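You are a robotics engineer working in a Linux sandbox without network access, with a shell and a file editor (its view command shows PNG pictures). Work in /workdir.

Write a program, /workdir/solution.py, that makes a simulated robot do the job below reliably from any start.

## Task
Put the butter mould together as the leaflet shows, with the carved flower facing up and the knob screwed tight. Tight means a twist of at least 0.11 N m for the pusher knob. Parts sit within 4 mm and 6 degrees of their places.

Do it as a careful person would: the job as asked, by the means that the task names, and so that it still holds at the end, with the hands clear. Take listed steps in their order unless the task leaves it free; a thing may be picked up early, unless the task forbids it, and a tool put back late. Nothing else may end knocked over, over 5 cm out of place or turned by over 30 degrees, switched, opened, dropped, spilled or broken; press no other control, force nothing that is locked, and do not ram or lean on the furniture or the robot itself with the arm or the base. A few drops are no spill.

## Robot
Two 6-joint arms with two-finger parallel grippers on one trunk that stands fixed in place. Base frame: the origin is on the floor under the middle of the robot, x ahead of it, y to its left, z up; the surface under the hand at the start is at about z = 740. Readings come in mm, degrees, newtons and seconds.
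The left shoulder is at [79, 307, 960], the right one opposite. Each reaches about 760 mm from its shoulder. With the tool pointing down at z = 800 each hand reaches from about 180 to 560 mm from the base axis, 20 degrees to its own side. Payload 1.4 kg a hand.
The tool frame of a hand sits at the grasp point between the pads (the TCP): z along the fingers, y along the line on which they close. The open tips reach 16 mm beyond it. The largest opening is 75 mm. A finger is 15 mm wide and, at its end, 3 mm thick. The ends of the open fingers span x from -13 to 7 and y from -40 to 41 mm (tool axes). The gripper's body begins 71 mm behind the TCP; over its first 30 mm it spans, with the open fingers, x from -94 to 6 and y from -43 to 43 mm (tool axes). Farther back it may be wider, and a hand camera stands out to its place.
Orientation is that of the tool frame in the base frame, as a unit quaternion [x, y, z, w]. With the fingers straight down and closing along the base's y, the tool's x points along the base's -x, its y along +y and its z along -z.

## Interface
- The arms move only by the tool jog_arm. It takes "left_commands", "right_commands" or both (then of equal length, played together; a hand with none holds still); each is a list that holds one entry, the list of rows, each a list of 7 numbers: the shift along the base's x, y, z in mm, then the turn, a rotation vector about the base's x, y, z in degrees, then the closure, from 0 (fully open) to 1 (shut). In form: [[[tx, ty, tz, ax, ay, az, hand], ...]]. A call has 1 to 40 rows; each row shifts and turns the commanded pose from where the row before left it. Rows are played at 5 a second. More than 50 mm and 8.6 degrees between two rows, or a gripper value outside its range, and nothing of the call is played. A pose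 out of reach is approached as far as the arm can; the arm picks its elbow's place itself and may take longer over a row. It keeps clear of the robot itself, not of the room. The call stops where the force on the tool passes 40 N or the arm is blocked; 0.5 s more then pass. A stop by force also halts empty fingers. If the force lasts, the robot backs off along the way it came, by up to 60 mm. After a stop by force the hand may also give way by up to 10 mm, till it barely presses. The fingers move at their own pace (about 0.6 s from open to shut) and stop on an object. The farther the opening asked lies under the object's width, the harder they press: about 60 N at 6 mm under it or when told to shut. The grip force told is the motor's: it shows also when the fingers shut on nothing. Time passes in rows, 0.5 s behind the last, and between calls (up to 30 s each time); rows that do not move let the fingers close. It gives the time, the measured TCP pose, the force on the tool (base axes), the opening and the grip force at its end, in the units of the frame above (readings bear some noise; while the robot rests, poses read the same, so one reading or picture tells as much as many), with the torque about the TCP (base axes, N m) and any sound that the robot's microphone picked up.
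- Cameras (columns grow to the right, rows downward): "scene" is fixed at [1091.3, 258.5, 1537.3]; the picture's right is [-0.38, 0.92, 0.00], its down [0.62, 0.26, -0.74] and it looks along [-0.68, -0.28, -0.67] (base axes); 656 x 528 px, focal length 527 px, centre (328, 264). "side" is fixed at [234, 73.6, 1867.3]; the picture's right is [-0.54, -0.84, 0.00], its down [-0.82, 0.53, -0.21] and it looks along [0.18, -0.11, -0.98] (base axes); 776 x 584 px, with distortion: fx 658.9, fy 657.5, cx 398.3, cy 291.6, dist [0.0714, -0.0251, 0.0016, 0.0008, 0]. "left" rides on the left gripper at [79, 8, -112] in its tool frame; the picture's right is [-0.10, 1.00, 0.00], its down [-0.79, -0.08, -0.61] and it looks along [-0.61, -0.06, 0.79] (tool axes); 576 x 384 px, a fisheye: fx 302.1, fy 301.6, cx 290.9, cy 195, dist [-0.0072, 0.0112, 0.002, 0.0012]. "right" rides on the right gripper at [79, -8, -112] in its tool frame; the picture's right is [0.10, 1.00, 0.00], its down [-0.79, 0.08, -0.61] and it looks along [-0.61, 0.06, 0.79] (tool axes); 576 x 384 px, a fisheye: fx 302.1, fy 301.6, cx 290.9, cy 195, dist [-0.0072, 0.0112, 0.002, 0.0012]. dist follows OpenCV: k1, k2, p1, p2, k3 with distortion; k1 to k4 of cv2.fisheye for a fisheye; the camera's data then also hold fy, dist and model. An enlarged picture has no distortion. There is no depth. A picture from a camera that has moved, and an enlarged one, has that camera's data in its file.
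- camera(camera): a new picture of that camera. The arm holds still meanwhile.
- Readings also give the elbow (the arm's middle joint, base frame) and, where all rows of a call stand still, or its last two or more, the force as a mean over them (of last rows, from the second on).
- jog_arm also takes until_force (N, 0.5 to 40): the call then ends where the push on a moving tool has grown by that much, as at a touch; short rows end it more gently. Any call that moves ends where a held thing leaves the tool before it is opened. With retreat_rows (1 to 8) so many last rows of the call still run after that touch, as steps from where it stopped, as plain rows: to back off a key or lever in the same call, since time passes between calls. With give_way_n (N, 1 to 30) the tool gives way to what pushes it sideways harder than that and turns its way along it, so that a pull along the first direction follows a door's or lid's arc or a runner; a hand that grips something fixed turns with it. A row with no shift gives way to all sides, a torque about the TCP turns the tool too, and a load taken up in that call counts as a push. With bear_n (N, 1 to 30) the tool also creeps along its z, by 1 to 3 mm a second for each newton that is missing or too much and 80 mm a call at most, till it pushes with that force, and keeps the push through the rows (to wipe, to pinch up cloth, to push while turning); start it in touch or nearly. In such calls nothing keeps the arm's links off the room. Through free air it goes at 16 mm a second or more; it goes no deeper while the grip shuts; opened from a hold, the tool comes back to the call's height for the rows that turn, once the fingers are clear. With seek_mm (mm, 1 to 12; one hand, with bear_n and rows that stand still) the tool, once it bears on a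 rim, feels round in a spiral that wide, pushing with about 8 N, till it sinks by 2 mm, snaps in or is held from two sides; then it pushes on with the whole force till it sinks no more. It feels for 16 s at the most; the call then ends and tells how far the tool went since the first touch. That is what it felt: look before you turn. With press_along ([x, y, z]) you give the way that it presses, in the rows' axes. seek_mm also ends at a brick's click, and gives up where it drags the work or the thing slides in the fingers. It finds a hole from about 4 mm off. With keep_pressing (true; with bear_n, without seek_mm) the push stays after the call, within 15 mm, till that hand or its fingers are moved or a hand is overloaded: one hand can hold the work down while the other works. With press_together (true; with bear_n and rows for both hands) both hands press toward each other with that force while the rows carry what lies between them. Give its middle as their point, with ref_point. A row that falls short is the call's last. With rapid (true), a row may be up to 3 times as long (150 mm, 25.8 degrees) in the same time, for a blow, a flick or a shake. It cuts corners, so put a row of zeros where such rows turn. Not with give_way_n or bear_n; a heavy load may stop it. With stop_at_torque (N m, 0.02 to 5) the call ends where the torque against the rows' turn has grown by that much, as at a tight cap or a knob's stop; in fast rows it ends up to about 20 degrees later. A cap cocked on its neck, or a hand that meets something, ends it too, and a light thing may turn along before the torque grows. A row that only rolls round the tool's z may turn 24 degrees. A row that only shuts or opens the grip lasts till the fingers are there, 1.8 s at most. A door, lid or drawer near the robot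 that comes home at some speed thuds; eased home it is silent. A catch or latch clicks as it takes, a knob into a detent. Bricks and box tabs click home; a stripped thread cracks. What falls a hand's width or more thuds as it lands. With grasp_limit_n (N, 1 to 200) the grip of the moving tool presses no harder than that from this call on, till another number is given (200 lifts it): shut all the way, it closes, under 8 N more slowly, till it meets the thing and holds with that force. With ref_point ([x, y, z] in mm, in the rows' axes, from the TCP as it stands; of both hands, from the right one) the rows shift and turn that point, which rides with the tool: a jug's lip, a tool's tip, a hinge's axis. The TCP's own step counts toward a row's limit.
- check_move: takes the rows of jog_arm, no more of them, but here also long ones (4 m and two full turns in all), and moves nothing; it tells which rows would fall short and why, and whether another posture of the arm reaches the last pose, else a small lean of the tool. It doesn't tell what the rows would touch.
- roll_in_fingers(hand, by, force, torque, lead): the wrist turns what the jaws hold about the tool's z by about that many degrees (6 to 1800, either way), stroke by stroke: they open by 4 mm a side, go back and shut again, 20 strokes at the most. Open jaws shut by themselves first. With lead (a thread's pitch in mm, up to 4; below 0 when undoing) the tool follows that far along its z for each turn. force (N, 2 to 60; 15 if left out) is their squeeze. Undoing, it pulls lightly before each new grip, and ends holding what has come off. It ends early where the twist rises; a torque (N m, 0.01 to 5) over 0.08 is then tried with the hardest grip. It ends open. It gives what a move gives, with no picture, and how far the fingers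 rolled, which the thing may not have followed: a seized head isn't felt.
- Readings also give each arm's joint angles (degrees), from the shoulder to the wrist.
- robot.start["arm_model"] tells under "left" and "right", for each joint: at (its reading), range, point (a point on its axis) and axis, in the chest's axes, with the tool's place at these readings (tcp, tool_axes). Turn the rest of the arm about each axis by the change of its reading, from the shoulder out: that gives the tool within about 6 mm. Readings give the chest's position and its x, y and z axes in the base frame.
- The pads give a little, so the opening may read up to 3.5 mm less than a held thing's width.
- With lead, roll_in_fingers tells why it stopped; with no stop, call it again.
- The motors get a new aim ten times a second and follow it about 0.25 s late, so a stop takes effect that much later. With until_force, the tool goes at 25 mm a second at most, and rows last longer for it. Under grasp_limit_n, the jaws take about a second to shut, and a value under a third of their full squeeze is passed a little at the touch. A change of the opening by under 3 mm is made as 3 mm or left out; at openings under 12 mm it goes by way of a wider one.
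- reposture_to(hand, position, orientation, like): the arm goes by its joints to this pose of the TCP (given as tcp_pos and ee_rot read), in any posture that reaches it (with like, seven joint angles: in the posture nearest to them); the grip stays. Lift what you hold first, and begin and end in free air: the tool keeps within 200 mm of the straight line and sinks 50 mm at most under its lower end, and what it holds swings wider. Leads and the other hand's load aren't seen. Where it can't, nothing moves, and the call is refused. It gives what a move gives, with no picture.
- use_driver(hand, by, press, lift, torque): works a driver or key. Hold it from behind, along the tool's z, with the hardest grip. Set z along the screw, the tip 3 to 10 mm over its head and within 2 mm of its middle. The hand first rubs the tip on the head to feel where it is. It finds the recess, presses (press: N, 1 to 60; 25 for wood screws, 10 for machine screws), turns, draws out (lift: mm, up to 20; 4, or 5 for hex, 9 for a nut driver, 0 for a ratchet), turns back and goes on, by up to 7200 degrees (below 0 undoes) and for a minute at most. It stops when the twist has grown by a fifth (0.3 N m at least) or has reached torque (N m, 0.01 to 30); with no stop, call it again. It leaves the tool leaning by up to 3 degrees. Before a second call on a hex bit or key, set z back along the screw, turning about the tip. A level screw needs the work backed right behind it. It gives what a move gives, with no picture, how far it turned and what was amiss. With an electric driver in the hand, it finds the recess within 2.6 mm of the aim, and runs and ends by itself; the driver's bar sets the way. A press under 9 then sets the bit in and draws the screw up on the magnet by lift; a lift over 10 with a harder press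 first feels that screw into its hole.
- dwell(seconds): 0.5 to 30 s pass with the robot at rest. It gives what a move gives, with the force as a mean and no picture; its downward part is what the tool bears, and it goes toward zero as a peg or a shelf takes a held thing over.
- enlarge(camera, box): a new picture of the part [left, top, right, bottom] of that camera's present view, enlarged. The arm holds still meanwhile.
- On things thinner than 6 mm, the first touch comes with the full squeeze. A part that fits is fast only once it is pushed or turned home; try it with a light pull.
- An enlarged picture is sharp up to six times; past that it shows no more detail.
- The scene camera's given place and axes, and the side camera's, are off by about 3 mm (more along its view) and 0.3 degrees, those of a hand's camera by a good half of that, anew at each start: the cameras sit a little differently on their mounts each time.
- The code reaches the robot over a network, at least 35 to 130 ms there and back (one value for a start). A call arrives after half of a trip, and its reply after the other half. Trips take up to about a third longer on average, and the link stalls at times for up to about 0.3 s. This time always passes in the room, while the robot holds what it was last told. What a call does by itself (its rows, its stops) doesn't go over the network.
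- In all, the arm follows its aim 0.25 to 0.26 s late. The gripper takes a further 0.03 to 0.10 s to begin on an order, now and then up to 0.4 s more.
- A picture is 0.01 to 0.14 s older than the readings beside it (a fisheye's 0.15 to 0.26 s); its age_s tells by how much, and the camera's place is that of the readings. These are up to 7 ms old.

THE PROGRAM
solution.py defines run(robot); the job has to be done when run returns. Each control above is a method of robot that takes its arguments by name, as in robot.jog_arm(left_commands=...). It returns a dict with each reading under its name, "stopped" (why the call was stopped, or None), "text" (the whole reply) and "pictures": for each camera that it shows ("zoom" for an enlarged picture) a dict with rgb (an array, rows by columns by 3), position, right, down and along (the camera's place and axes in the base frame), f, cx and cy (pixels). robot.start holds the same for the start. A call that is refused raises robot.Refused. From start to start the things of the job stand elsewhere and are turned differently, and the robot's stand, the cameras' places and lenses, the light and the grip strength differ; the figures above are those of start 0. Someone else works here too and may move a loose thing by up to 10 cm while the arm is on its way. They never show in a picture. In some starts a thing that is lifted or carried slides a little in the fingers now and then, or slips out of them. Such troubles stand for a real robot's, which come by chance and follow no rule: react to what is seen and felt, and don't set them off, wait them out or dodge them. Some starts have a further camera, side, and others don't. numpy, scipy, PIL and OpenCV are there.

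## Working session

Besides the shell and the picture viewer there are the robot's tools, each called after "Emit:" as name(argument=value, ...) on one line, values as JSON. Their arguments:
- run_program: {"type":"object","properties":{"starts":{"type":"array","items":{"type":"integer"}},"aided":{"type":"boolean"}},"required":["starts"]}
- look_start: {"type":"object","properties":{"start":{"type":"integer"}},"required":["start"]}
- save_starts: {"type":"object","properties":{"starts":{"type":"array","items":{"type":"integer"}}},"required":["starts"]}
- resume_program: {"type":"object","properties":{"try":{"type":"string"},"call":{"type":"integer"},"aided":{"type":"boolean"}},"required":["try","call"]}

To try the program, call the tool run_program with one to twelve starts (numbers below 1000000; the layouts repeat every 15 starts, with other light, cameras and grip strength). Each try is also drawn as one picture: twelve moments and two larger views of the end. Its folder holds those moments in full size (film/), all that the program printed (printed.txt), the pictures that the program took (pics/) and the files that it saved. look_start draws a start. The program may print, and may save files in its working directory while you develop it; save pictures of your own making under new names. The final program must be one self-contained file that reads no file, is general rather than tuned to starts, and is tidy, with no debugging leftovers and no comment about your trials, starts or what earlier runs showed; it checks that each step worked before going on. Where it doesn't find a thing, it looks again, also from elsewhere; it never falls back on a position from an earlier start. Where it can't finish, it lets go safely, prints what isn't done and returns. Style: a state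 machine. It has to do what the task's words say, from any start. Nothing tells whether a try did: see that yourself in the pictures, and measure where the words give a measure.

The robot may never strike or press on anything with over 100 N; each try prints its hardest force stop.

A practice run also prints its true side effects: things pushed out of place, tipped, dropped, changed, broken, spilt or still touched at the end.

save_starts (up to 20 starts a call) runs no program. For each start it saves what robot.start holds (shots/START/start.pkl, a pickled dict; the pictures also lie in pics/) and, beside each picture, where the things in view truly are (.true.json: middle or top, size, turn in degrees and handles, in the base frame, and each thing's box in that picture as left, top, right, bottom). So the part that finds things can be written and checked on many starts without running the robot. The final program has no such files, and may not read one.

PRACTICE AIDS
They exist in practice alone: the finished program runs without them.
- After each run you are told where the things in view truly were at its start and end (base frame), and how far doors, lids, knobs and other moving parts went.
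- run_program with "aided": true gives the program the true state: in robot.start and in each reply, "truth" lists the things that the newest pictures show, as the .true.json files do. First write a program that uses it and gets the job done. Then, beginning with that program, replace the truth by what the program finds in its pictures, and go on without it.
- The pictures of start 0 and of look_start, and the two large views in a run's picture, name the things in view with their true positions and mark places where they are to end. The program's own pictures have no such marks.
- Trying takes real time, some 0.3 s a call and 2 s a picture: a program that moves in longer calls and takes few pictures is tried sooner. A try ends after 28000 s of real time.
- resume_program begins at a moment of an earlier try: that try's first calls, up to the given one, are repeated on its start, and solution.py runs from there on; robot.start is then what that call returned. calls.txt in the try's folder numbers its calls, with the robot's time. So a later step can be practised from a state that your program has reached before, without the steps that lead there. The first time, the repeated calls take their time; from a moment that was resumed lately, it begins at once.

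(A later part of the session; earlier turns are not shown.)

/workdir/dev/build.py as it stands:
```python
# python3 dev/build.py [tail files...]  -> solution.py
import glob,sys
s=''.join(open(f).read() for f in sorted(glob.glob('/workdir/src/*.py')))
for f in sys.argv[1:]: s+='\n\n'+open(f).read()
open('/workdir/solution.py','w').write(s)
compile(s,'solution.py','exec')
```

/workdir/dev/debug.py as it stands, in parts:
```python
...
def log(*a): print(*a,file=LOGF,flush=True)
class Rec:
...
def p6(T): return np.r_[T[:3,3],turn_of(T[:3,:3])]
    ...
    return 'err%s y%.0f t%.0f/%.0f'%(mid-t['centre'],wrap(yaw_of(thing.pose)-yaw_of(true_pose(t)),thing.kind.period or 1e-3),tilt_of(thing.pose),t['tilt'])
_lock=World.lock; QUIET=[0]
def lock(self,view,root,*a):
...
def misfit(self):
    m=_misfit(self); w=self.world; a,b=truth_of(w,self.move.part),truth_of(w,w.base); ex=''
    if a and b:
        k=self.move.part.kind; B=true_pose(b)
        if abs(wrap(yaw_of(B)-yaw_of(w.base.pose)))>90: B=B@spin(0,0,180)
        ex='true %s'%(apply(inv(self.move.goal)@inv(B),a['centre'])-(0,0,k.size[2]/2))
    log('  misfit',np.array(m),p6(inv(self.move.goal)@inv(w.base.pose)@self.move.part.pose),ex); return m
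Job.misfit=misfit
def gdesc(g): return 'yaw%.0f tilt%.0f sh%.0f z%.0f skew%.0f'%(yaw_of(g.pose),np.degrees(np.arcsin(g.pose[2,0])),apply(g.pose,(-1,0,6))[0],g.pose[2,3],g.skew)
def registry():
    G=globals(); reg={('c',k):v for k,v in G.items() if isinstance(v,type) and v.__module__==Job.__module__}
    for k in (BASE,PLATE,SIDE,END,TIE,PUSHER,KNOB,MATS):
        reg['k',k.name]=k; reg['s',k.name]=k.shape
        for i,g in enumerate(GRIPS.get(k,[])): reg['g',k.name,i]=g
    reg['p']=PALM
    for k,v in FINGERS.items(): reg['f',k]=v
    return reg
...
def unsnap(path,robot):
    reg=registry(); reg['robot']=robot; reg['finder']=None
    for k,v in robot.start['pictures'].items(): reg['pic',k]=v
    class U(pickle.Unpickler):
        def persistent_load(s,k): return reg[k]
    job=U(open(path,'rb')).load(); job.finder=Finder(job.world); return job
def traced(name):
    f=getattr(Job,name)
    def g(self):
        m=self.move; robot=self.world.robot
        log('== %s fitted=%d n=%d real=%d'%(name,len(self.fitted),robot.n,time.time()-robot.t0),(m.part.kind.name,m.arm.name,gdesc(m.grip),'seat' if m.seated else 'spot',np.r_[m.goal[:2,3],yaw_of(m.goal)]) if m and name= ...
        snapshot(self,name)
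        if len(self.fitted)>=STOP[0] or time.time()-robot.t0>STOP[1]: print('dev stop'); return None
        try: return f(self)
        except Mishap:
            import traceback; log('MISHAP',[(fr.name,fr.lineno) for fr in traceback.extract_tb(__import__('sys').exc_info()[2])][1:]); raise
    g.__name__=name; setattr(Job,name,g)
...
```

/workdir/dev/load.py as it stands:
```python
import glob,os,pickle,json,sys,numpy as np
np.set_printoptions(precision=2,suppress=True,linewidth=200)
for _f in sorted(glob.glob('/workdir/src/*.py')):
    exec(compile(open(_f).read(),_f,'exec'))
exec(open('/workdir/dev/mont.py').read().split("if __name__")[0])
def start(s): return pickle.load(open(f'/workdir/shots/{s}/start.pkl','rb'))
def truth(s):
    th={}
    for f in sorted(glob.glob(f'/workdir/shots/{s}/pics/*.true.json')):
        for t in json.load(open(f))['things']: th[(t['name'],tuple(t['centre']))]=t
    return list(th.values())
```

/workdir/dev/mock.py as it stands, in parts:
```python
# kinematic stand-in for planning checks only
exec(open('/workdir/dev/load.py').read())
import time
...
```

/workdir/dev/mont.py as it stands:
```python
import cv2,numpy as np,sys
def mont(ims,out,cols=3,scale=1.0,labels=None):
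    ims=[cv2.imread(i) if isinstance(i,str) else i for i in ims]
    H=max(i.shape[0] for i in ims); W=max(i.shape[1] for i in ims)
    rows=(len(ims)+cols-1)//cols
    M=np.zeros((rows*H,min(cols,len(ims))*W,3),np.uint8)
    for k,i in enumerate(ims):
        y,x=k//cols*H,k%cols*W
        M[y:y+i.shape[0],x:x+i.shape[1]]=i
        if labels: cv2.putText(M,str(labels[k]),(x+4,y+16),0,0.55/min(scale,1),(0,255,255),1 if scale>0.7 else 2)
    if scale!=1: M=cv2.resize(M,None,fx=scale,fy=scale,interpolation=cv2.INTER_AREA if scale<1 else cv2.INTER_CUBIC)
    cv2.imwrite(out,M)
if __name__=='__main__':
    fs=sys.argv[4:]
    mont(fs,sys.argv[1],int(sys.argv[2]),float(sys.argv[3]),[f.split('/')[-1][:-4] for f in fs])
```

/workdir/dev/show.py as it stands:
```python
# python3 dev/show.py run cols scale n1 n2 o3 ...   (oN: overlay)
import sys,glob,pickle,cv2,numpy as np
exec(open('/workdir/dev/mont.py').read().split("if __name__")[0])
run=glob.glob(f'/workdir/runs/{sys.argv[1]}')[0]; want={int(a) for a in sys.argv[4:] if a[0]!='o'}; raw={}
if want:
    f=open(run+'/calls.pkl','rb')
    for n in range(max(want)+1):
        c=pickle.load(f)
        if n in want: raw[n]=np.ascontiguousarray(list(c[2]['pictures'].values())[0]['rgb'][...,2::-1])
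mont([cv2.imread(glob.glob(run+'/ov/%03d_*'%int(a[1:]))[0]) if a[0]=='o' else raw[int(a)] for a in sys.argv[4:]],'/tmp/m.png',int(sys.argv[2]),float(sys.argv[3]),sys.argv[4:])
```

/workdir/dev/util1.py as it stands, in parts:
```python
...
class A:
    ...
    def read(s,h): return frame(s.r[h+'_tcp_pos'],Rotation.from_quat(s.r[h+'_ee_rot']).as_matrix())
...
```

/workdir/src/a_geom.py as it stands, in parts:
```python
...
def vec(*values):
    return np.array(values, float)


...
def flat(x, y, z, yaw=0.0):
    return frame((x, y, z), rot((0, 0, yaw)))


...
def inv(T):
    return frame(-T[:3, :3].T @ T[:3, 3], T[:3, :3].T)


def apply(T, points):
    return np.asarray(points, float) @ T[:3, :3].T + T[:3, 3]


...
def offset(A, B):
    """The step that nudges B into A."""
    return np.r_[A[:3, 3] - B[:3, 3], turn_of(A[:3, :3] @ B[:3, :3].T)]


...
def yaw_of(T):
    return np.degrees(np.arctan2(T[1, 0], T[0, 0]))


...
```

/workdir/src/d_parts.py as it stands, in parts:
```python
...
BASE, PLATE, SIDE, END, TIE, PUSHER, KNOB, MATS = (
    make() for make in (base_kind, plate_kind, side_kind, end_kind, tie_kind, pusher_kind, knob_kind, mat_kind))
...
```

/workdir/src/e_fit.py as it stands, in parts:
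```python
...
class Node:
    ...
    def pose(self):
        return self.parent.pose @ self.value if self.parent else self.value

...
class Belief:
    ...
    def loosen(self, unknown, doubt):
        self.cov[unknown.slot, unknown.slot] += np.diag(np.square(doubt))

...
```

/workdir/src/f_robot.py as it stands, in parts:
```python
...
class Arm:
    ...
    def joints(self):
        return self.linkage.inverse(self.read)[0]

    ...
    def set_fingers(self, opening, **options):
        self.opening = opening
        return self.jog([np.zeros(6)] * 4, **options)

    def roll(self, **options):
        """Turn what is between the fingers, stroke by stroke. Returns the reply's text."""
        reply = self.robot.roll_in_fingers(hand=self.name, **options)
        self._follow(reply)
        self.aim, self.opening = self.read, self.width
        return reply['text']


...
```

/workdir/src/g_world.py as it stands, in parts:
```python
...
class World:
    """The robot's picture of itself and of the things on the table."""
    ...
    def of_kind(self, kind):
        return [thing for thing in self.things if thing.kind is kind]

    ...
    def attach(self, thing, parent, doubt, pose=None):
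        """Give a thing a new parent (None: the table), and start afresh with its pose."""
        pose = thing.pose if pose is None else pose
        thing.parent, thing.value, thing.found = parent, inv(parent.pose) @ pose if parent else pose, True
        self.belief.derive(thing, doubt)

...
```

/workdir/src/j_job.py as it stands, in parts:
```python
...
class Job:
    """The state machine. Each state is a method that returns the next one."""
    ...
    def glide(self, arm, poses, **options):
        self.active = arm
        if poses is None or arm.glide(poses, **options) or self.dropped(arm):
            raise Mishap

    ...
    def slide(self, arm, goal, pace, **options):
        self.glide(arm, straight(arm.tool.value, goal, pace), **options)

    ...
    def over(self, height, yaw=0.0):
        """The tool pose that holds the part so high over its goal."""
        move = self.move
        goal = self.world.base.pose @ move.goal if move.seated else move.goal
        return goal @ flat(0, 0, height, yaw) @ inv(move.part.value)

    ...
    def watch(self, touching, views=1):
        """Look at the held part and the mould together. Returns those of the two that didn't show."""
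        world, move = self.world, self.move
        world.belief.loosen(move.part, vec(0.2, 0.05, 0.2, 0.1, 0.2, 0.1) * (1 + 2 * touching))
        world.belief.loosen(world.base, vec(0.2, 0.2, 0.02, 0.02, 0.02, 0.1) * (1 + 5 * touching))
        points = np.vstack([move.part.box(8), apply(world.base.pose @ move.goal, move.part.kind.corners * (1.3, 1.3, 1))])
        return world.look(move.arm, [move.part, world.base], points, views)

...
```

```bash
cd /workdir && for s in 10 11; do grep -c MISHAP runs/012_start$s/log.txt; awk '/== screw/{p=1} p' runs/012_start$s/log.txt | cut -c1-620; done
```

```text
1
== screw fitted=8 n=314 real=1068 
   #315 jog_arm r 5 rows [-0.   0.2 -6.5 -0.3 -0.1  0.2]  t 495.1 p [352.5, -190.4, 876.5] F [1.0, -0.1, 3.6] w 40.3 56.6  
     @316 right knob   0.71 d [ 0.   0.  -0.  -0.1 -0.   0. ] err[6.8 1.2 0.7] y0 t0/0
     @316 right base b 0.70 d [ 0.5  0.7  0.  -0.2  0.   0.2] err[6.9 1.7 1.8] y0 t0/0
     @317 side  knob   none d [0. 0. 0. 0. 0. 0.] err[6.8 1.1 0.6] y-0 t0/0
     @317 side  base b 0.75 d [-0.4 -0.8  0.1  0.1 -0.  -0.2] err[6.6 0.8 1.9] y0 t0/0
  misfit [8.3 0.8 0.5] [-0.8  0.3  8.3  0.2 -0.5 -0.3] true [0.  0.  9.5]
   #318 jog_arm r 26 rows [   2.    12.7   -3.3   -9.2   -9.6 -179.3] {'bear_n': 4} t 503.6 p [353.4, -177.3, 871.2] F [0.7, -1.4, 8.1] w 40.3 56.7  
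     @319 right knob   0.78 d [ 0.1 -0.  -0.2 -0.1 -0.  -0. ] err[7.  0.1 1. ] y0 t0/0
     @319 right base b 0.67 d [-0.1 -0.6 -0.   0.1 -0.   0. ] err[6.5 0.2 1.9] y0 t0/0
     @320 scene knob   0.68 d [ 0.   0.  -0.  -0.1  0.1 -0. ] err[6.9 0.4 1.3] y-0 t0/0
     @320 scene base b 0.65 d [ 0.   1.2  0.1  0.   0.  -0.3] err[6.5 1.1 2. ] y-0 t0/0
  misfit [8.3 2.  0.3] [   1.9    0.7    8.3    0.5   -0.1 -179.5] true [2.  1.  8.5]
   #321 roll_in_fingers r 0 rows  {'hand': 'right', 'by': 1800, 'force': 15, 'torque': 0.17, 'lead': 1.25} t 533.1 p [355.1, -184.8, 871.5] F [1.4, -0.3, 0.1] w 41.0 13.1 the arm has no room for the strokes fingers rolled: 3.0 strokes: 3 stopped: the arm has no room for the strokes
     @322 right knob   0.72 d [ 6.  -0.  -0.2  0.3 -0.2 -0. ] err[7.9 0.8 2.7] y0 t1/1
     @322 right base b 0.72 d [ 0.9 -0.2  0.1  0.1  0.2 -0.4] err[7.5 0.8 2. ] y-1 t0/0
     @323 scene knob   0.72 d [-0.1 -0.1 -0.   0.2 -0.1 -0. ] err[7.3 0.3 0.5] y-0 t0/0
     @323 scene base b 0.67 d [-0.2  0.9  0.  -0.1 -0.2  0.4] err[6.7 1.3 2.1] y-0 t0/0
  misfit [9.  1.1 0.6] [  1.1  -0.1   9.   -0.9  -0.3 170.1] true [1.  0.  9.5]
   #324 roll_in_fingers r 0 rows  {'hand': 'right', 'by': 1800, 'force': 15, 'torque': 0.17, 'lead': 1.25} t 562.0 p [355.5, -191.1, 871.5] F [-0.1, 0.9, -0.1] w 40.7 9.5 the arm has no room for the strokes fingers rolled: 3.0 strokes: 3 stopped: the arm has no room for the strokes
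     @325 right knob   0.72 d [ 5.4 -0.1  0.5  0.7 -0.5  0. ] err[6.7 0.4 1.1] y-0 t1/2
     @325 right base b 0.64 d [ 0.3  0.1  0.1  0.1  0.1 -0.2] err[7.1 1.3 2.1] y-0 t0/0
     @326 scene knob   0.67 d [ 0.1 -0.2 -0.2  0.5  0.2 -0. ] err[7.1 0.3 0.4] y-0 t1/2
     @326 scene base b 0.64 d [-1.1  0.7  0.1 -0.1 -0.2  0.2] err[6.2 2.  2.3] y-0 t0/0
  misfit [7.6 2.5 1.5] [ -0.5  -2.5   7.6  -0.3  -2.2 168.9] true [ 1.  -2.   9.5]
   #327 roll_in_fingers r 0 rows  {'hand': 'right', 'by': 1800, 'force': 15, 'torque': 0.17, 'lead': 1.25} t 614.1 p [353.6, -192.5, 863.1] F [1.7, 0.1, 0.4] w 39.8 14.3 the arm has no room for the strokes fingers rolled: 3.0 strokes: 3 stopped: the arm has no room for the strokes
     @328 right knob   0.72 d [ 1.1  0.3 -7.9 -0.9  0.  -0.1] err[7.5 1.  1. ] y-0 t1/0
     @328 right base b 0.58 d [ 1.2 -1.2 -0.3  0.1  0.  -0.4] err[7.4 0.7 2. ] y-1 t0/0
     @329 scene knob   0.70 d [ 0.2  0.1 -0.1 -0.3  0.4  0. ] err[7.4 1.2 1.6] y0 t1/0
     @329 scene base b 0.62 d [-1.3  1.4  0.2 -0.1  0.   0.5] err[6.2 2.1 2.2] y-0 t0/0
  misfit [8.  1.3 0.8] [ -0.7  -1.    8.   -0.8  -0.9 168.5] true [0.  0.  8.5]
   #330 roll_in_fingers r 0 rows  {'hand': 'right', 'by': 1800, 'force': 15, 'torque': 0.17, 'lead': 1.25} t 642.7 p [354.0, -199.6, 862.8] F [0.2, 1.3, 0.4] w 36.9 12.4 the arm has no room for the strokes fingers rolled: 3.0 strokes: 3 stopped: the arm has no room for the strokes
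     @331 right knob   0.74 d [ 5.  -0.3 -0.4 -0.6 -0.6  0. ] err[6.8 0.2 1.7] y0 t0/1
     @331 right base b 0.47 d [0. 0. 0. 0. 0. 0.] err[6.2 2.1 2.2] y-0 t0/0
     @332 scene knob   0.68 d [ 0.2 -0.2  0.   0.5  0.3 -0.2] err[6.9 0.5 1.4] y-0 t1/1
     @332 scene base b 0.64 d [-0.2  0.   0.1  0.   0.  -0. ] err[6.1 2.  2.3] y-0 t0/0
     @333 side  knob   none d [0. 0. 0. 0. 0. 0.] err[6.8 0.6 1.3] y0 t1/1
     @333 side  base b 0.74 d [ 0.6 -1.  -0.2 -0.   0.   0. ] err[6.7 1.1 2.1] y-0 t0/0
  misfit [7.8 3.2 1.1] [ -2.1  -2.5   7.8  -0.5  -1.5 167.3] true [-1.  -2.   8.5]
== release fitted=8 n=333 real=1351 
   #334 jog_arm r 4 rows [0. 0. 0. 0. 0. 0.]  t 647.6 p [354.1, -199.9, 862.9] F [-0.2, 0.6, -1.1] w 49.0 0.1  
   #335 jog_arm r 7 rows [ 0.   0.1 45.8 -0.  -0.   0. ]  t 649.6 p [354.3, -200.1, 907.1] F [-0.2, 0.5, -2.5] w 49.0 0.1  
     @336 right base b 0.51 d [0. 0. 0. 0. 0. 0.] err[6.7 1.1 2.1] y-0 t0/0
     @337 scene base b 0.62 d [ 0.1  0.  -0.  -0.   0.   0.1] err[6.8 1.1 2. ] y-0 t0/0
== choose fitted=9 n=337 real=1365 
== finish fitted=9 n=337 real=1365 
   #338 jog_arm r 15 rows [-224.4 -302.2   94.2    6.3   -3.6   31.4]  t 655.9 p [131.6, -500.1, 1001.6] F [-1.0, 3.0, -2.3] w 49.0 0.1  
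     @339 side  base b 0.57 d [0. 0. 0. 0. 0. 0.] err[6.8 1.1 2. ] y-0 t0/0
     @340 scene base b 0.63 d [ 0.  -0.1 -0.1 -0.   0.  -0. ] err[6.8 1.  2. ] y-0 t0/0
1
== screw fitted=8 n=306 real=1077 
   #307 jog_arm r 5 rows [-0.6 -0.4 -7.4  0.4 -0.3 -0.2]  t 472.6 p [313.3, -134.9, 871.9] F [-0.2, -0.7, 1.6] w 40.5 56.0  
     @308 right knob   0.74 d [-0.2 -0.   0.3 -0.1  0.1  0. ] err[-4.5  1.3  0.8] y0 t0/0
     @308 right base b 0.58 d [0. 0. 0. 0. 0. 0.] err[-4.8  1.3  1.8] y-1 t0/0
     @309 scene knob   0.71 d [-0.   0.  -0.1  0.  -0.1  0. ] err[-4.7  1.3  1.1] y0 t0/0
     @309 scene base b 0.63 d [0.2 0.1 0.  0.1 0.  0. ] err[-4.5  1.3  1.8] y-1 t0/0
     @310 side  knob   none d [0. 0. 0. 0. 0. 0.] err[-4.7  1.3  1.1] y0 t0/0
     @310 side  base b none d [0. 0. 0. 0. 0. 0.] err[-4.5  1.3  1.8] y-1 t0/0
  misfit [8.7 0.3 0.2] [-0.2  0.2  8.7 -0.1  0.2 -0. ] true [0.  0.  9.5]
   #311 jog_arm r 26 rows [   1.7    1.7    4.2    4.5    6.7 -179.6] {'bear_n': 4} t 480.7 p [315.2, -131.5, 873.7] F [1.3, -0.2, 5.5] w 40.5 55.9  
     @312 right knob   0.72 d [-0.2  0.   0.1  0.   0.   0. ] err[-5.4  1.6  1. ] y-0 t1/1
     @312 right base b 0.60 d [-0.6  1.   0.   0.  -0.  -0.3] err[-5.1  2.3  1.9] y-1 t0/0
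     @313 scene knob   none d [0. 0. 0. 0. 0. 0.] err[-5.3  0.2  0.1] y-0 t1/1
     @313 scene base b 0.48 d [0. 0. 0. 0. 0. 0.] err[-5.1  2.3  1.9] y-1 t0/0
     @314 side  knob   none d [0. 0. 0. 0. 0. 0.] err[-5.3  0.2  0.1] y-0 t1/1
     @314 side  base b 0.55 d [-0.1 -0.9 -0.1 -0.5  0.1  0. ] err[-5.1  1.9  1.8] y-1 t0/0
  misfit [6.9 1.  0.9] [  -0.1   -1.     6.9   -1.     1.  -179.4] true [1.4 0.2 8.5]
   #315 roll_in_fingers r 0 rows  {'hand': 'right', 'by': 1800, 'force': 15, 'torque': 0.17, 'lead': 1.25} t 511.5 p [317.4, -140.0, 872.3] F [-2.4, -2.2, 0.2] w 40.2 10.9 the arm has no room for the strokes fingers rolled: 3.0 strokes: 3 stopped: the arm has no room for the strokes
     @316 right knob   0.69 d [ 6.1  0.1 -2.  -0.3  1.5  0. ] err[-5.2  0.8  0.5] y0 t1/1
     @316 right base b 0.40 d [0. 0. 0. 0. 0. 0.] err[-5.1  1.9  1.8] y-1 t0/0
     @317 scene knob   0.70 d [ 0.1 -0.  -0.2 -0.  -0.   0. ] err[-5.7  0.2  0.1] y0 t1/1
     @317 scene base b 0.51 d [0. 0. 0. 0. 0. 0.] err[-5.3  2.   1.8] y-1 t0/0
     @318 side  knob   none d [0. 0. 0. 0. 0. 0.] err[-5.7  0.2  0.1] y0 t1/1
     @318 side  base b 0.54 d [0. 0. 0. 0. 0. 0.] err[-5.3  2.   1.8] y-1 t0/0
  misfit [7.8 3.5 1.6] [  0.3  -3.5   7.8  -0.3  -2.4 172. ] true [ 1.9 -2.5  9.5]
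   #319 roll_in_fingers r 0 rows  {'hand': 'right', 'by': 1800, 'force': 15, 'torque': 0.17, 'lead': 1.25} t 542.5 p [317.1, -147.1, 870.8] F [1.1, 0.8, 0.3] w 39.4 9.6 the arm has no room for the strokes fingers rolled: 3.0 strokes: 3 stopped: the arm has no room for the strokes
     @320 right knob   0.72 d [ 6.5  0.3 -1.1 -0.2 -0.6 -0. ] err[-5.2  0.1  0.6] y-0 t1/0
     @320 right base b 0.36 d [0. 0. 0. 0. 0. 0.] err[-5.3  2.   1.8] y-1 t0/0
     @321 scene knob   0.69 d [ 0.   0.1 -0.  -0.1 -0.1  0. ] err[-5.2  0.5  0.6] y-0 t1/0
     @321 scene base b 0.48 d [0. 0. 0. 0. 0. 0.] err[-5.3  2.   1.8] y-1 t0/0
     @322 side  knob   none d [0. 0. 0. 0. 0. 0.] err[-5.2  0.5  0.6] y-0 t1/0
     @322 side  base b 0.52 d [0. 0. 0. 0. 0. 0.] err[-5.3  2.   1.8] y-1 t0/0
  misfit [7.3 3.9 1.1] [  0.8  -3.8   7.3   0.2  -1.6 170.7] true [ 1.9 -2.5  8.5]
   #323 roll_in_fingers r 0 rows  {'hand': 'right', 'by': 1800, 'force': 15, 'torque': 0.17, 'lead': 1.25} t 574.0 p [315.4, -152.9, 866.4] F [-1.9, -0.2, 0.1] w 0.0 0.1 the grip shut on nothing fingers rolled: 1.0 strokes: 1 stopped: the grip shut on nothing
     @324 right knob   0.72 d [14.9 -1.  -6.7 -2.2 -6.6 -0.9] err[-4.6  1.   0.7] y-0 t6/6
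     @324 right base b 0.57 d [0. 0. 0. 0. 0. 0.] err[-5.3  2.   1.8] y-1 t0/0
     @325 scene knob   0.69 d [-0.1  0.2  0.  -0.5 -0.2 -0.1] err[-4.8  0.   0.5] y0 t7/6
     @325 scene base b 0.44 d [0. 0. 0. 0. 0. 0.] err[-5.3  2.   1.8] y-1 t0/0
     @326 side  knob   0.87 d [ 0.   0.  -0.  -0.1 -0.   0. ] err[-4.4  0.3  0.7] y0 t7/6
     @326 side  base b 0.51 d [0. 0. 0. 0. 0. 0.] err[-5.3  1.9  1.8] y-1 t0/0
  misfit [9.5 7.3 6.3] [  5.6   4.7   9.5   3.8   8.7 171.1] true [ 7.1  8.4 10.5]
   #327 roll_in_fingers r 0 rows  {'hand': 'right', 'by': 1800, 'force': 15, 'torque': 0.17, 'lead': 1.25} t 579.6 p [315.6, -152.8, 866.5] F [-0.9, 0.0, -0.2] w 0.0 0.0 the jaws are shut, and hold nothing fingers rolled: 0.0 strokes: 0 stopped: the jaws are shut, and hold nothing
     @328 right knob   0.78 d [ 0.  -0.1  0.2 -0.   0.1 -0. ] err[-4.4  0.4  0.6] y-0 t7/6
     @328 right base b 0.59 d [ 1.3  0.9  0.2  0.1 -0.   0.1] err[-4.   2.7  2. ] y-1 t0/0
     @329 scene knob   0.69 d [ 0.   0.  -0.1 -0.1 -0.   0. ] err[-4.9  0.4 -0.7] y-0 t7/6
     @329 scene base b 0.41 d [0. 0. 0. 0. 0. 0.] err[-4.3  2.7  2. ] y-1 t0/0
     @330 side  knob   0.88 d [ 0.  0. -0. -0.  0. -0.] err[-4.7  1.3 -0.6] y0 t7/6
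     @330 side  base b 0.45 d [0. 0. 0. 0. 0. 0.] err[-4.2  2.6  2. ] y-1 t0/0
  misfit [8.  6.4 6.5] [  4.1   4.9   8.    3.8   9.  171. ] true [ 6.6  7.6 10.5]
== release fitted=8 n=330 real=1346 
   #331 jog_arm r 4 rows [0. 0. 0. 0. 0. 0.]  t 583.9 p [316.2, -151.6, 866.6] F [-1.9, -2.4, -0.7] w 48.6 0.0  
   #332 jog_arm r 7 rows [ 0.7  0.3 46.   0.  -0.2  0. ]  t 585.9 p [316.7, -150.7, 912.1] F [0.8, -1.0, -1.0] w 48.6 0.0  
     @333 right base b 0.48 d [0. 0. 0. 0. 0. 0.] err[-4.2  2.6  2. ] y-1 t0/0
     @334 scene base b 0.57 d [0. 0. 0. 0. 0. 0.] err[-4.2  2.6  2. ] y-1 t0/0
     @335 side  base b 0.58 d [-1.2 -0.6  0.5 -0.1  0.1  0. ] err[-5.3  2.   2.5] y-1 t0/0
== choose fitted=9 n=335 real=1361 
== finish fitted=9 n=335 real=1361 
   #336 jog_arm r 16 rows [-186.5 -381.6   84.5   -3.9   -2.2   23.7]  t 592.9 p [129.7, -532.5, 998.0] F [-0.6, 3.2, -2.7] w 48.6 0.0  
     @337 side  base b 0.62 d [ 0.   0.1  0.2  0.1 -0.  -0. ] err[-5.2  2.1  2.7] y-1 t0/0
```

View /workdir/runs/012_start10/film.png

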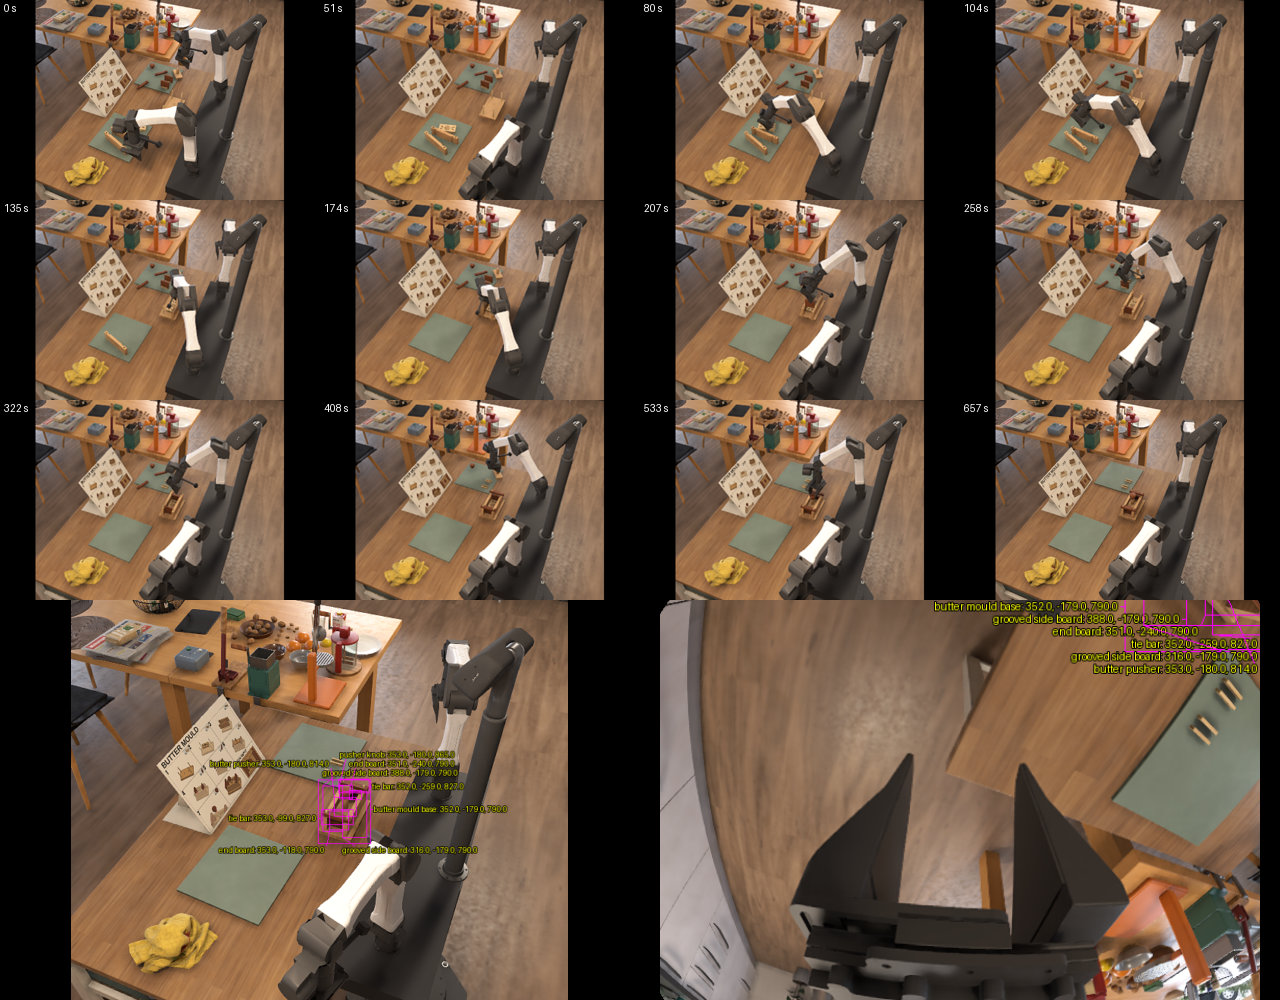

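```bash
cd /workdir && python3 dev/show.py 012_start11 3 0.9 o308 o309 o316 o317 o333 o337; cat > dev/snap.py <<'EOF'
# helpers to open a snapshot offline: J=snap('012_start10','314')
exec(open('/workdir/dev/load.py').read())
os.chdir('/tmp'); _d=open('/workdir/dev/debug.py').read()
exec(_d[:_d.index('_lock=World.lock')]); exec(_d[_d.index('def registry'):_d.index('def traced')]); os.chdir('/workdir')
def gdesc(g): return 'yaw%.0f tilt%.0f sh%.0f z%.0f skew%.0f'%(yaw_of(g.pose),np.degrees(np.arcsin(g.pose[2,0])),apply(g.pose,(-1,0,6))[0],g.pose[2,3],g.skew)
class Still:
    def __init__(s,run): s.start=pickle.load(open(f'/workdir/runs/{run}/calls.pkl','rb'))[2]
def snap(run,n): return unsnap(sorted(glob.glob(f'/workdir/runs/{run}/snaps/{n}*'))[0],Still(run))
def calls(run):
    f=open(f'/workdir/runs/{run}/calls.pkl','rb')
    while True:
        try: yield pickle.load(f)
        except EOFError: return
EOF
cat > /tmp/a.py <<'EOF'
exec(open('/workdir/dev/snap.py').read())
for run,n in(('012_start10',314),('012_start11',306)):
    J=snap(run,n); m=J.move; a=m.arm
    print(p6(m.part.value),p6(inv(m.grip.pose)),a.joints(),a.errors.value, offset(a.tool.value,a.read))
    for i,c in enumerate(calls(run)):
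        if i>n and c[0]!='enlarge' and i<n+12: print(i,c[2]['right_joint angles'],c[2]['right_tcp_pos'])
print(J.world.robot.start['arm_model']['right']['range'])
EOF
python3 /tmp/a.py; grep -n -B12 -A6 MISHAP runs/012_start1[01]/log.txt | cut -c1-260 | sed 's/runs.012_//'
```

```text
[  -1.7    0.    25.7   -0.  -179.8    0.2] [  -1.    0.   27.   -0. -180.   -0.] [ 27.9  20.7 103.3  60.3  90.9 -59. ] [ 0.1 -1.   0.4 -3.9 -0.9 -2.2  0.5  0.4  0.5  0.3 -3.7 -0.   0.5  0.2 -0.  -0.6 -5.9 -0.8  1.6] [ 6.3 10.8 -2.   3.2 -3.3  2.9]
315 [28.2, 21.3, 0.0, 103.9, 59.1, 91.2, -58.9] [352.5, -190.4, 876.5]
318 [15.7, 15.1, 0.0, 112.6, 56.3, 91.1, 108.0] [353.4, -177.3, 871.2]
321 [14.6, 13.4, 0.0, 114.6, 56.0, 90.7, 117.7] [355.1, -184.8, 871.5]
324 [13.4, 13.1, 0.0, 115.1, 55.9, 90.6, 117.6] [355.5, -191.1, 871.5]
[  -1.1   -0.    24.5   89.5 -155.    -0.2] [  -1.     0.    27.    90.  -155.9   -0. ] [ 38.9  12.6 113.7  50.   87.9 -55.8] [ 0.1 -0.4  0.1  2.1  1.   0.4  0.1  0.9  0.   0.6 -0.4  0.2 -2.  -0.4  0.6  0.   6.7  2.   0.3] [-1.8 -7.5  1.7 -3.3  1.7 -0.1]
307 [38.8, 12.7, 0.0, 115.1, 48.1, 87.9, -55.7] [313.3, -134.9, 871.9]
311 [25.3, 7.8, 0.0, 121.4, 49.8, 89.2, 110.2] [315.2, -131.5, 873.7]
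315 [24.0, 6.6, 0.0, 123.1, 49.6, 89.2, 117.6] [317.4, -140.0, 872.3]
[[-148.0, 173.0], [-88.0, 118.0], [0.0, 0.0], [2.0, 175.0], [-88.0, 88.0], [2.0, 178.0], [-118.0, 118.0]]
start10/log.txt-2-   #1 jog_arm r 14 rows [-194.5  -97.2   36.    -0.7    0.2  -71.7]  t 3.5 p [130.5, -517.6, 999.9] F [0.2, -0.4, -0.9] w 75.1 0.1  
start10/log.txt-3-   #2 jog_arm l 14 rows [-181.8  160.3   39.3   -0.3   -0.6   71.9]  t 6.9 p [130.7, 518.9, 1001.0] F [0.2, -2.4, -0.5] w 75.1 0.1  
start10/log.txt-4-  FOUND [('base ', np.float64(0.67), [351.0, -179.0, 740.0]), ('mat', 0, [568.0, 164.0, 740.0]), ('mat', 0, [565.0, -464.0, 740.0]), ('flowe', np.float64(0.89), [498.0, 66.0, 749.0]), ('side ', np.float64(0.9), [534.0, 174.0, 749.0])
start10/log.txt-5-== choose fitted=0 n=8 real=44 
start10/log.txt-6-== approach fitted=0 n=8 real=45 ('flower plate', 'left', 'yaw180 tilt-28 sh0 z21 skew0', 'seat', array([0., 0., 0.]))
start10/log.txt-7-   #9 jog_arm l 21 rows [ 363.8 -454.2 -121.9   15.6  -17.2  -58.2]  t 39.0 p [493.8, 64.0, 879.5] F [-4.6, 3.4, -0.5] w 70.9 0.0  
start10/log.txt-8-     @10 left  flower 0.98 d [-0.1  0.2  0.  -0.   0.  -0. ] err[ 0.4  0.1 -0. ] y-0 t0/0
start10/log.txt-9-== grasp fitted=0 n=10 real=70 
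start10/log.txt-10-   #11 jog_arm l 7 rows [ -1.6   2.1 -85.7   0.5  -0.3  -1.2]  t 41.4 p [494.0, 65.6, 795.7] F [0.5, -0.4, 0.8] w 70.9 0.0  
start10/log.txt-11-     @12 left  flower 0.18 d [0. 0. 0. 0. 0. 0.] err[-53.6 -39.9  -0. ] y1 t0/0
start10/log.txt-12-     @13 scene flower 0.26 d [0. 0. 0. 0. 0. 0.] err[-53.6 -39.9  -0. ] y1 t0/0
start10/log.txt-13-     @14 side  flower 0.04 d [0. 0. 0. 0. 0. 0.] err[-53.6 -39.9  -0. ] y1 t0/0
start10/log.txt:14:MISHAP [('grasp', 1786)]
start10/log.txt-15-== recover fitted=0 n=14 real=78 
start10/log.txt-16-   #15 jog_arm l 6 rows [ 0.3 -0.2 42.2 -0.1 -0.1  0. ]  t 44.5 p [493.6, 66.2, 833.0] F [-0.3, 1.0, -1.7] w 70.9 0.2  
start10/log.txt-17-== choose fitted=0 n=15 real=80 
start10/log.txt-18-== approach fitted=0 n=15 real=82 ('flower plate', 'right', 'yaw180 tilt-28 sh0 z21 skew0', 'seat', array([  0.,   0., 180.]))
start10/log.txt-19-   #16 jog_arm l 22 rows [-363.4  451.1  166.5  -16.    17.7   58.2]  t 50.7 p [128.5, 517.2, 1002.2] F [0.5, 0.8, 0.3] w 70.9 0.0  
start10/log.txt-20-   #17 jog_arm r 26 rows [ 364.5  582.4 -120.4  -10.3  -20.1   88.5]  t 56.6 p [493.6, 64.2, 877.2] F [0.5, 0.5, -1.3] w 70.9 0.1  
--
start11/log.txt-8-     @10 left  flower 0.94 d [ 1.   0.1 -0.  -0.   0.  -0. ] err[-1.7  1.5 -0. ] y-0 t0/0
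start11/log.txt-9-== grasp fitted=0 n=10 real=71 
start11/log.txt-10-   #11 jog_arm l 7 rows [ -2.7   3.3 -91.   -1.    2.6   3. ]  t 43.3 p [403.4, 113.0, 790.5] F [-2.8, 1.5, 0.6] w 71.0 0.1  
start11/log.txt-11-     @12 left  flower 0.95 d [ 0.1 -0.1 -0.  -0.   0.   0. ] err[-1.7  1.4 -0. ] y-0 t0/0
start11/log.txt-12-   #13 jog_arm l 5 rows [  1.4  -2.3 -23.5  -0.5   0.1   0.3]  t 45.2 p [404.9, 111.0, 767.4] F [0.8, 0.4, 1.1] w 71.0 0.0  
start11/log.txt-13-     @14 left  flower 0.95 d [-0.  0. -0. -0.  0.  0.] err[-1.7  1.4 -0. ] y-0 t0/0
start11/log.txt-14-   #15 jog_arm l 4 rows [0. 0. 0. 0. 0. 0.]  t 47.1 p [403.8, 110.6, 766.4] F [-0.6, 0.4, 0.5] w 52.4 55.9  
start11/log.txt-15-== lift fitted=0 n=15 real=82 
start11/log.txt-16-   #16 jog_arm l 5 rows [ 0.8 -0.4 27.  -0.1 -0.1 -0. ]  t 48.7 p [405.4, 110.4, 790.8] F [1.2, -0.2, -3.8] w 52.4 55.9  
start11/log.txt-17-     @17 left  flower 0.94 d [-0.4 -0.  -0.7 -0.1  0.1  0.1] err[-0.9  1.9  0.6] y-0 t0/0
start11/log.txt-18-== carry fitted=0 n=17 real=87 
start11/log.txt-19-   #18 jog_arm l 16 rows [-101.8 -240.6   91.1    4.1   -1.2   60.3]  t 51.2 p [399.8, 76.1, 878.6] F [-0.3, 0.0, -1.1] w 0.0 37.0 stopped in row 5 (left hand): the held thing left the tool; the commanded pose is now the measured on
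start11/log.txt:20:MISHAP [('carry', 1815), ('travel', 1667), ('glide', 1664)]
start11/log.txt-21-== recover fitted=0 n=18 real=91 
start11/log.txt-22-   #19 jog_arm l 4 rows [0. 0. 0. 0. 0. 0.]  t 53.1 p [400.0, 76.3, 878.6] F [0.4, -0.7, 0.5] w 71.0 0.1  
start11/log.txt-23-   #20 jog_arm l 6 rows [ 0.2 -0.1 41.5 -0.1 -0.2 -0. ]  t 54.9 p [401.1, 76.3, 919.0] F [3.2, -3.2, 0.8] w 71.0 0.1  
start11/log.txt-24-== choose fitted=0 n=20 real=95 
start11/log.txt-25-== search fitted=0 n=20 real=95 
start11/log.txt-26-  FOUND [('flowe', np.float64(0.88), [407.0, 107.0, 749.0])] missing []
```

View /tmp/m.png

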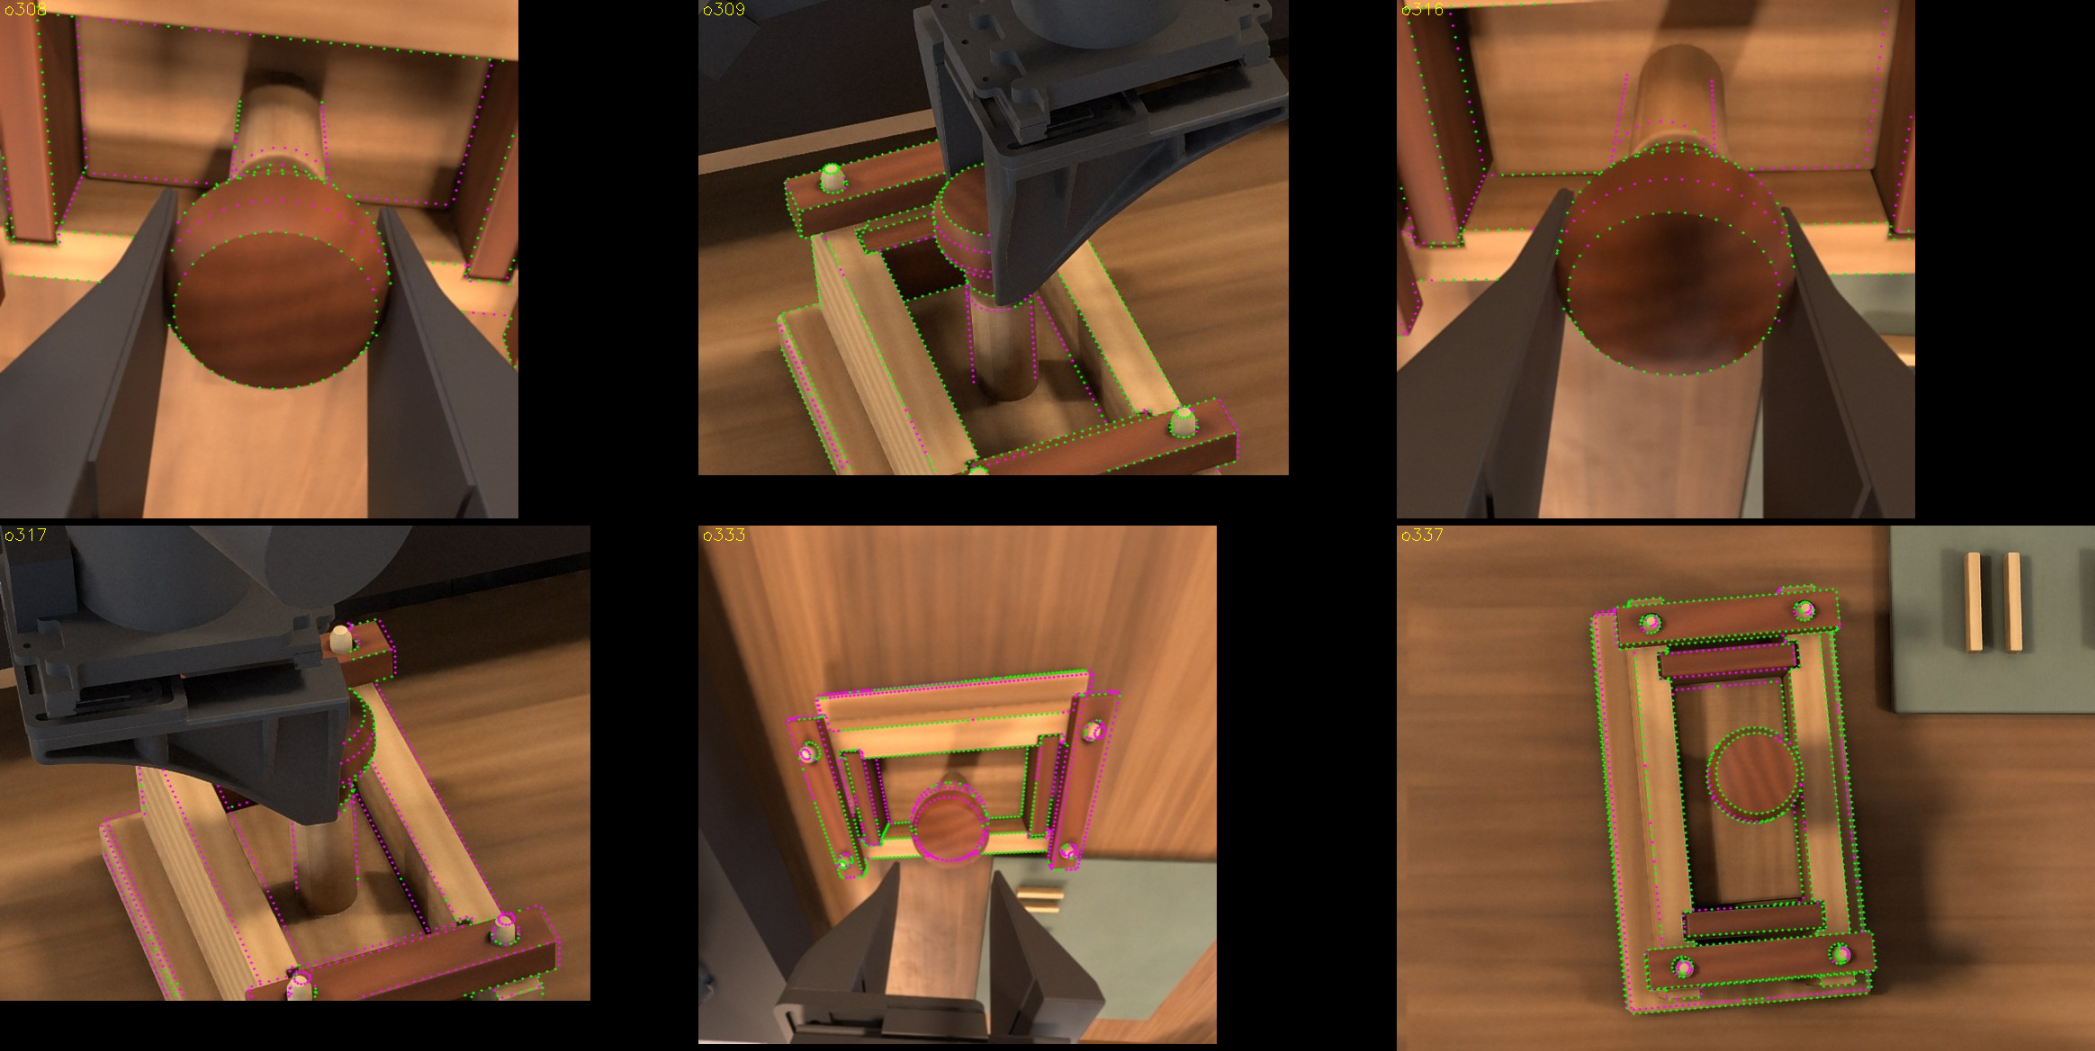

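```bash
cd /workdir && sed -n 312,322p runs/012_start10/calls.txt | cut -c1-200; cat > dev/exp5.py <<'EOF'
RESUME=('012_start10','314')
def tr(self):
    for t in self.world.robot.last_truth:
        if t['name'] in('pusher knob','butter pusher','butter mould base'): log('    T',t['name'],t['centre'],t['yaw'],t['tilt'])
    log('    J',self.move.arm.joints(),'moment',self.move.arm.reply and self.move.arm.reply[self.move.arm.name+'_moment'])
def screw(self):
    move,world=self.move,self.world; arm=move.arm
    pusher=world.of_kind(PUSHER)[0]
    def see():
        world.belief.loosen(pusher,(1,1,0,0,0,0.5)); self.watch(True,2); self.misfit(); tr(self)
    self.slide(arm, self.over(8), 3); see()
    self.glide(arm, [self.over(8, -yaw) for yaw in np.arange(7.5, 181, 7.5)], strained=True, bear_n=4); see()
    arm.set_fingers(54)
    world.attach(move.part,world.base,vec(1,1,1,0.5,0.5,0.1)); arm.load=None
    def at(yaw): return flat(*move.part.pose[:3,3],yaw_of(world.base.pose@move.goal)+yaw)@move.grip.pose
    self.glide(arm,[at(-yaw) for yaw in np.arange(180,-1,-7.5)])
    for k,by in enumerate((180,720,1800,1800,1800)):
        world.belief.loosen(move.part,(1,1,2,0,0,0)); see()
        log('   centre',p6(inv(arm.tool.pose)@move.part.pose))
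        self.slide(arm,at(0),20)
        text=arm.roll(by=by,force=15,torque=0.17,lead=1.25)
        log(text)
        world.belief.loosen(move.part,(1,1,2,0,0,0)); see()
        if 'twist' in text or 'tight' in text: break
Job.screw=screw
EOF
python3 dev/build.py dev/debug.py dev/exp5.py
```

```text
312 489.7 s enlarge
313 492.2 s jog_arm
314 492.4 s enlarge
315 495.1 s jog_arm
316 495.2 s enlarge
317 496.7 s enlarge
318 503.6 s jog_arm
319 503.7 s enlarge
320 505.2 s enlarge
321 533.1 s roll_in_fingers
322 533.2 s enlarge
```

Emit:
resume_program(try="012_start10", call=314, aided=true)

```text
start 10: the program ran to its end; ended at 721 s after 42 calls; force stops 0; side effects: mould knob is still touched; picture: runs/013_start10/film.png
truly, at the start (base frame, mm): butter mould base middle [351.0, -179.0, 790.0], turned 89.0 degrees; carved flower plate middle [497.0, 66.0, 758.0], turned -164.0 degrees; grooved side board middle [556.0, 246.0, 779.0], turned 159.0 degrees; end board middle [479.0, -360.0, 779.0], turned -92.0 degrees; tie bar middle [641.0, -314.0, 756.0], turned 152.0 degrees; grooved side board middle [533.0, 174.0, 779.0], turned -5.0 degrees; end board middle [477.0, -430.0, 779.0], turned -92.0 degrees; tie bar middle [564.0, -497.0, 756.0], turned -45.0 degrees; butter pusher middle [441.0, -533.0, 785.0], turned -54.0 degrees; pusher knob middle [661.0, -543.0, 767.0], turned -74.0 degrees; mould fittings board middle [566.0, -463.0, 750.0], turned -92.0 degrees; yellow t-shirt middle [621.0, 468.0, 772.0], its own corners (two of the hem, then the upper outer ends) [[625.0, 389.0, 741.0], [617.0, 461.0, 741.0], [719.0, 517.0, 741.0], [544.0, 413.0, 741.0]], the middle of its top edge [643.0, 552.0, 745.0], 21% lying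 open; mould parts board middle [567.0, 162.0, 744.0], turned -93.0 degrees
truly, at the end (base frame, mm): butter mould base middle [352.0, -179.0, 790.0], turned 90.0 degrees; carved flower plate middle [352.0, -180.0, 769.0], turned 89.0 degrees; grooved side board middle [388.0, -179.0, 790.0], turned 90.0 degrees; end board middle [351.0, -241.0, 790.0], turned -90.0 degrees; tie bar middle [352.0, -259.0, 827.0], turned 89.0 degrees; grooved side board middle [316.0, -178.0, 790.0], turned -91.0 degrees; end board middle [353.0, -116.0, 790.0], turned -90.0 degrees; tie bar middle [353.0, -99.0, 827.0], turned -90.0 degrees; butter pusher middle [353.0, -176.0, 814.0], turned -90.0 degrees; pusher knob middle [353.0, -176.0, 865.0], turned 23.0 degrees; mould fittings board middle [566.0, -463.0, 750.0], turned -92.0 degrees; mould parts board middle [567.0, 162.0, 744.0], turned -93.0 degrees
truly, parts that move: citrus press lever turns from 80 (shut) to 0 (open) degrees: 80 at the start, 80 to 80 on the way, 80 at the end; nut mill crank turns from 0 (shut) to 360 (open) degrees: -72000 at the start, -72000 to -72000 on the way, -72000 at the end
```

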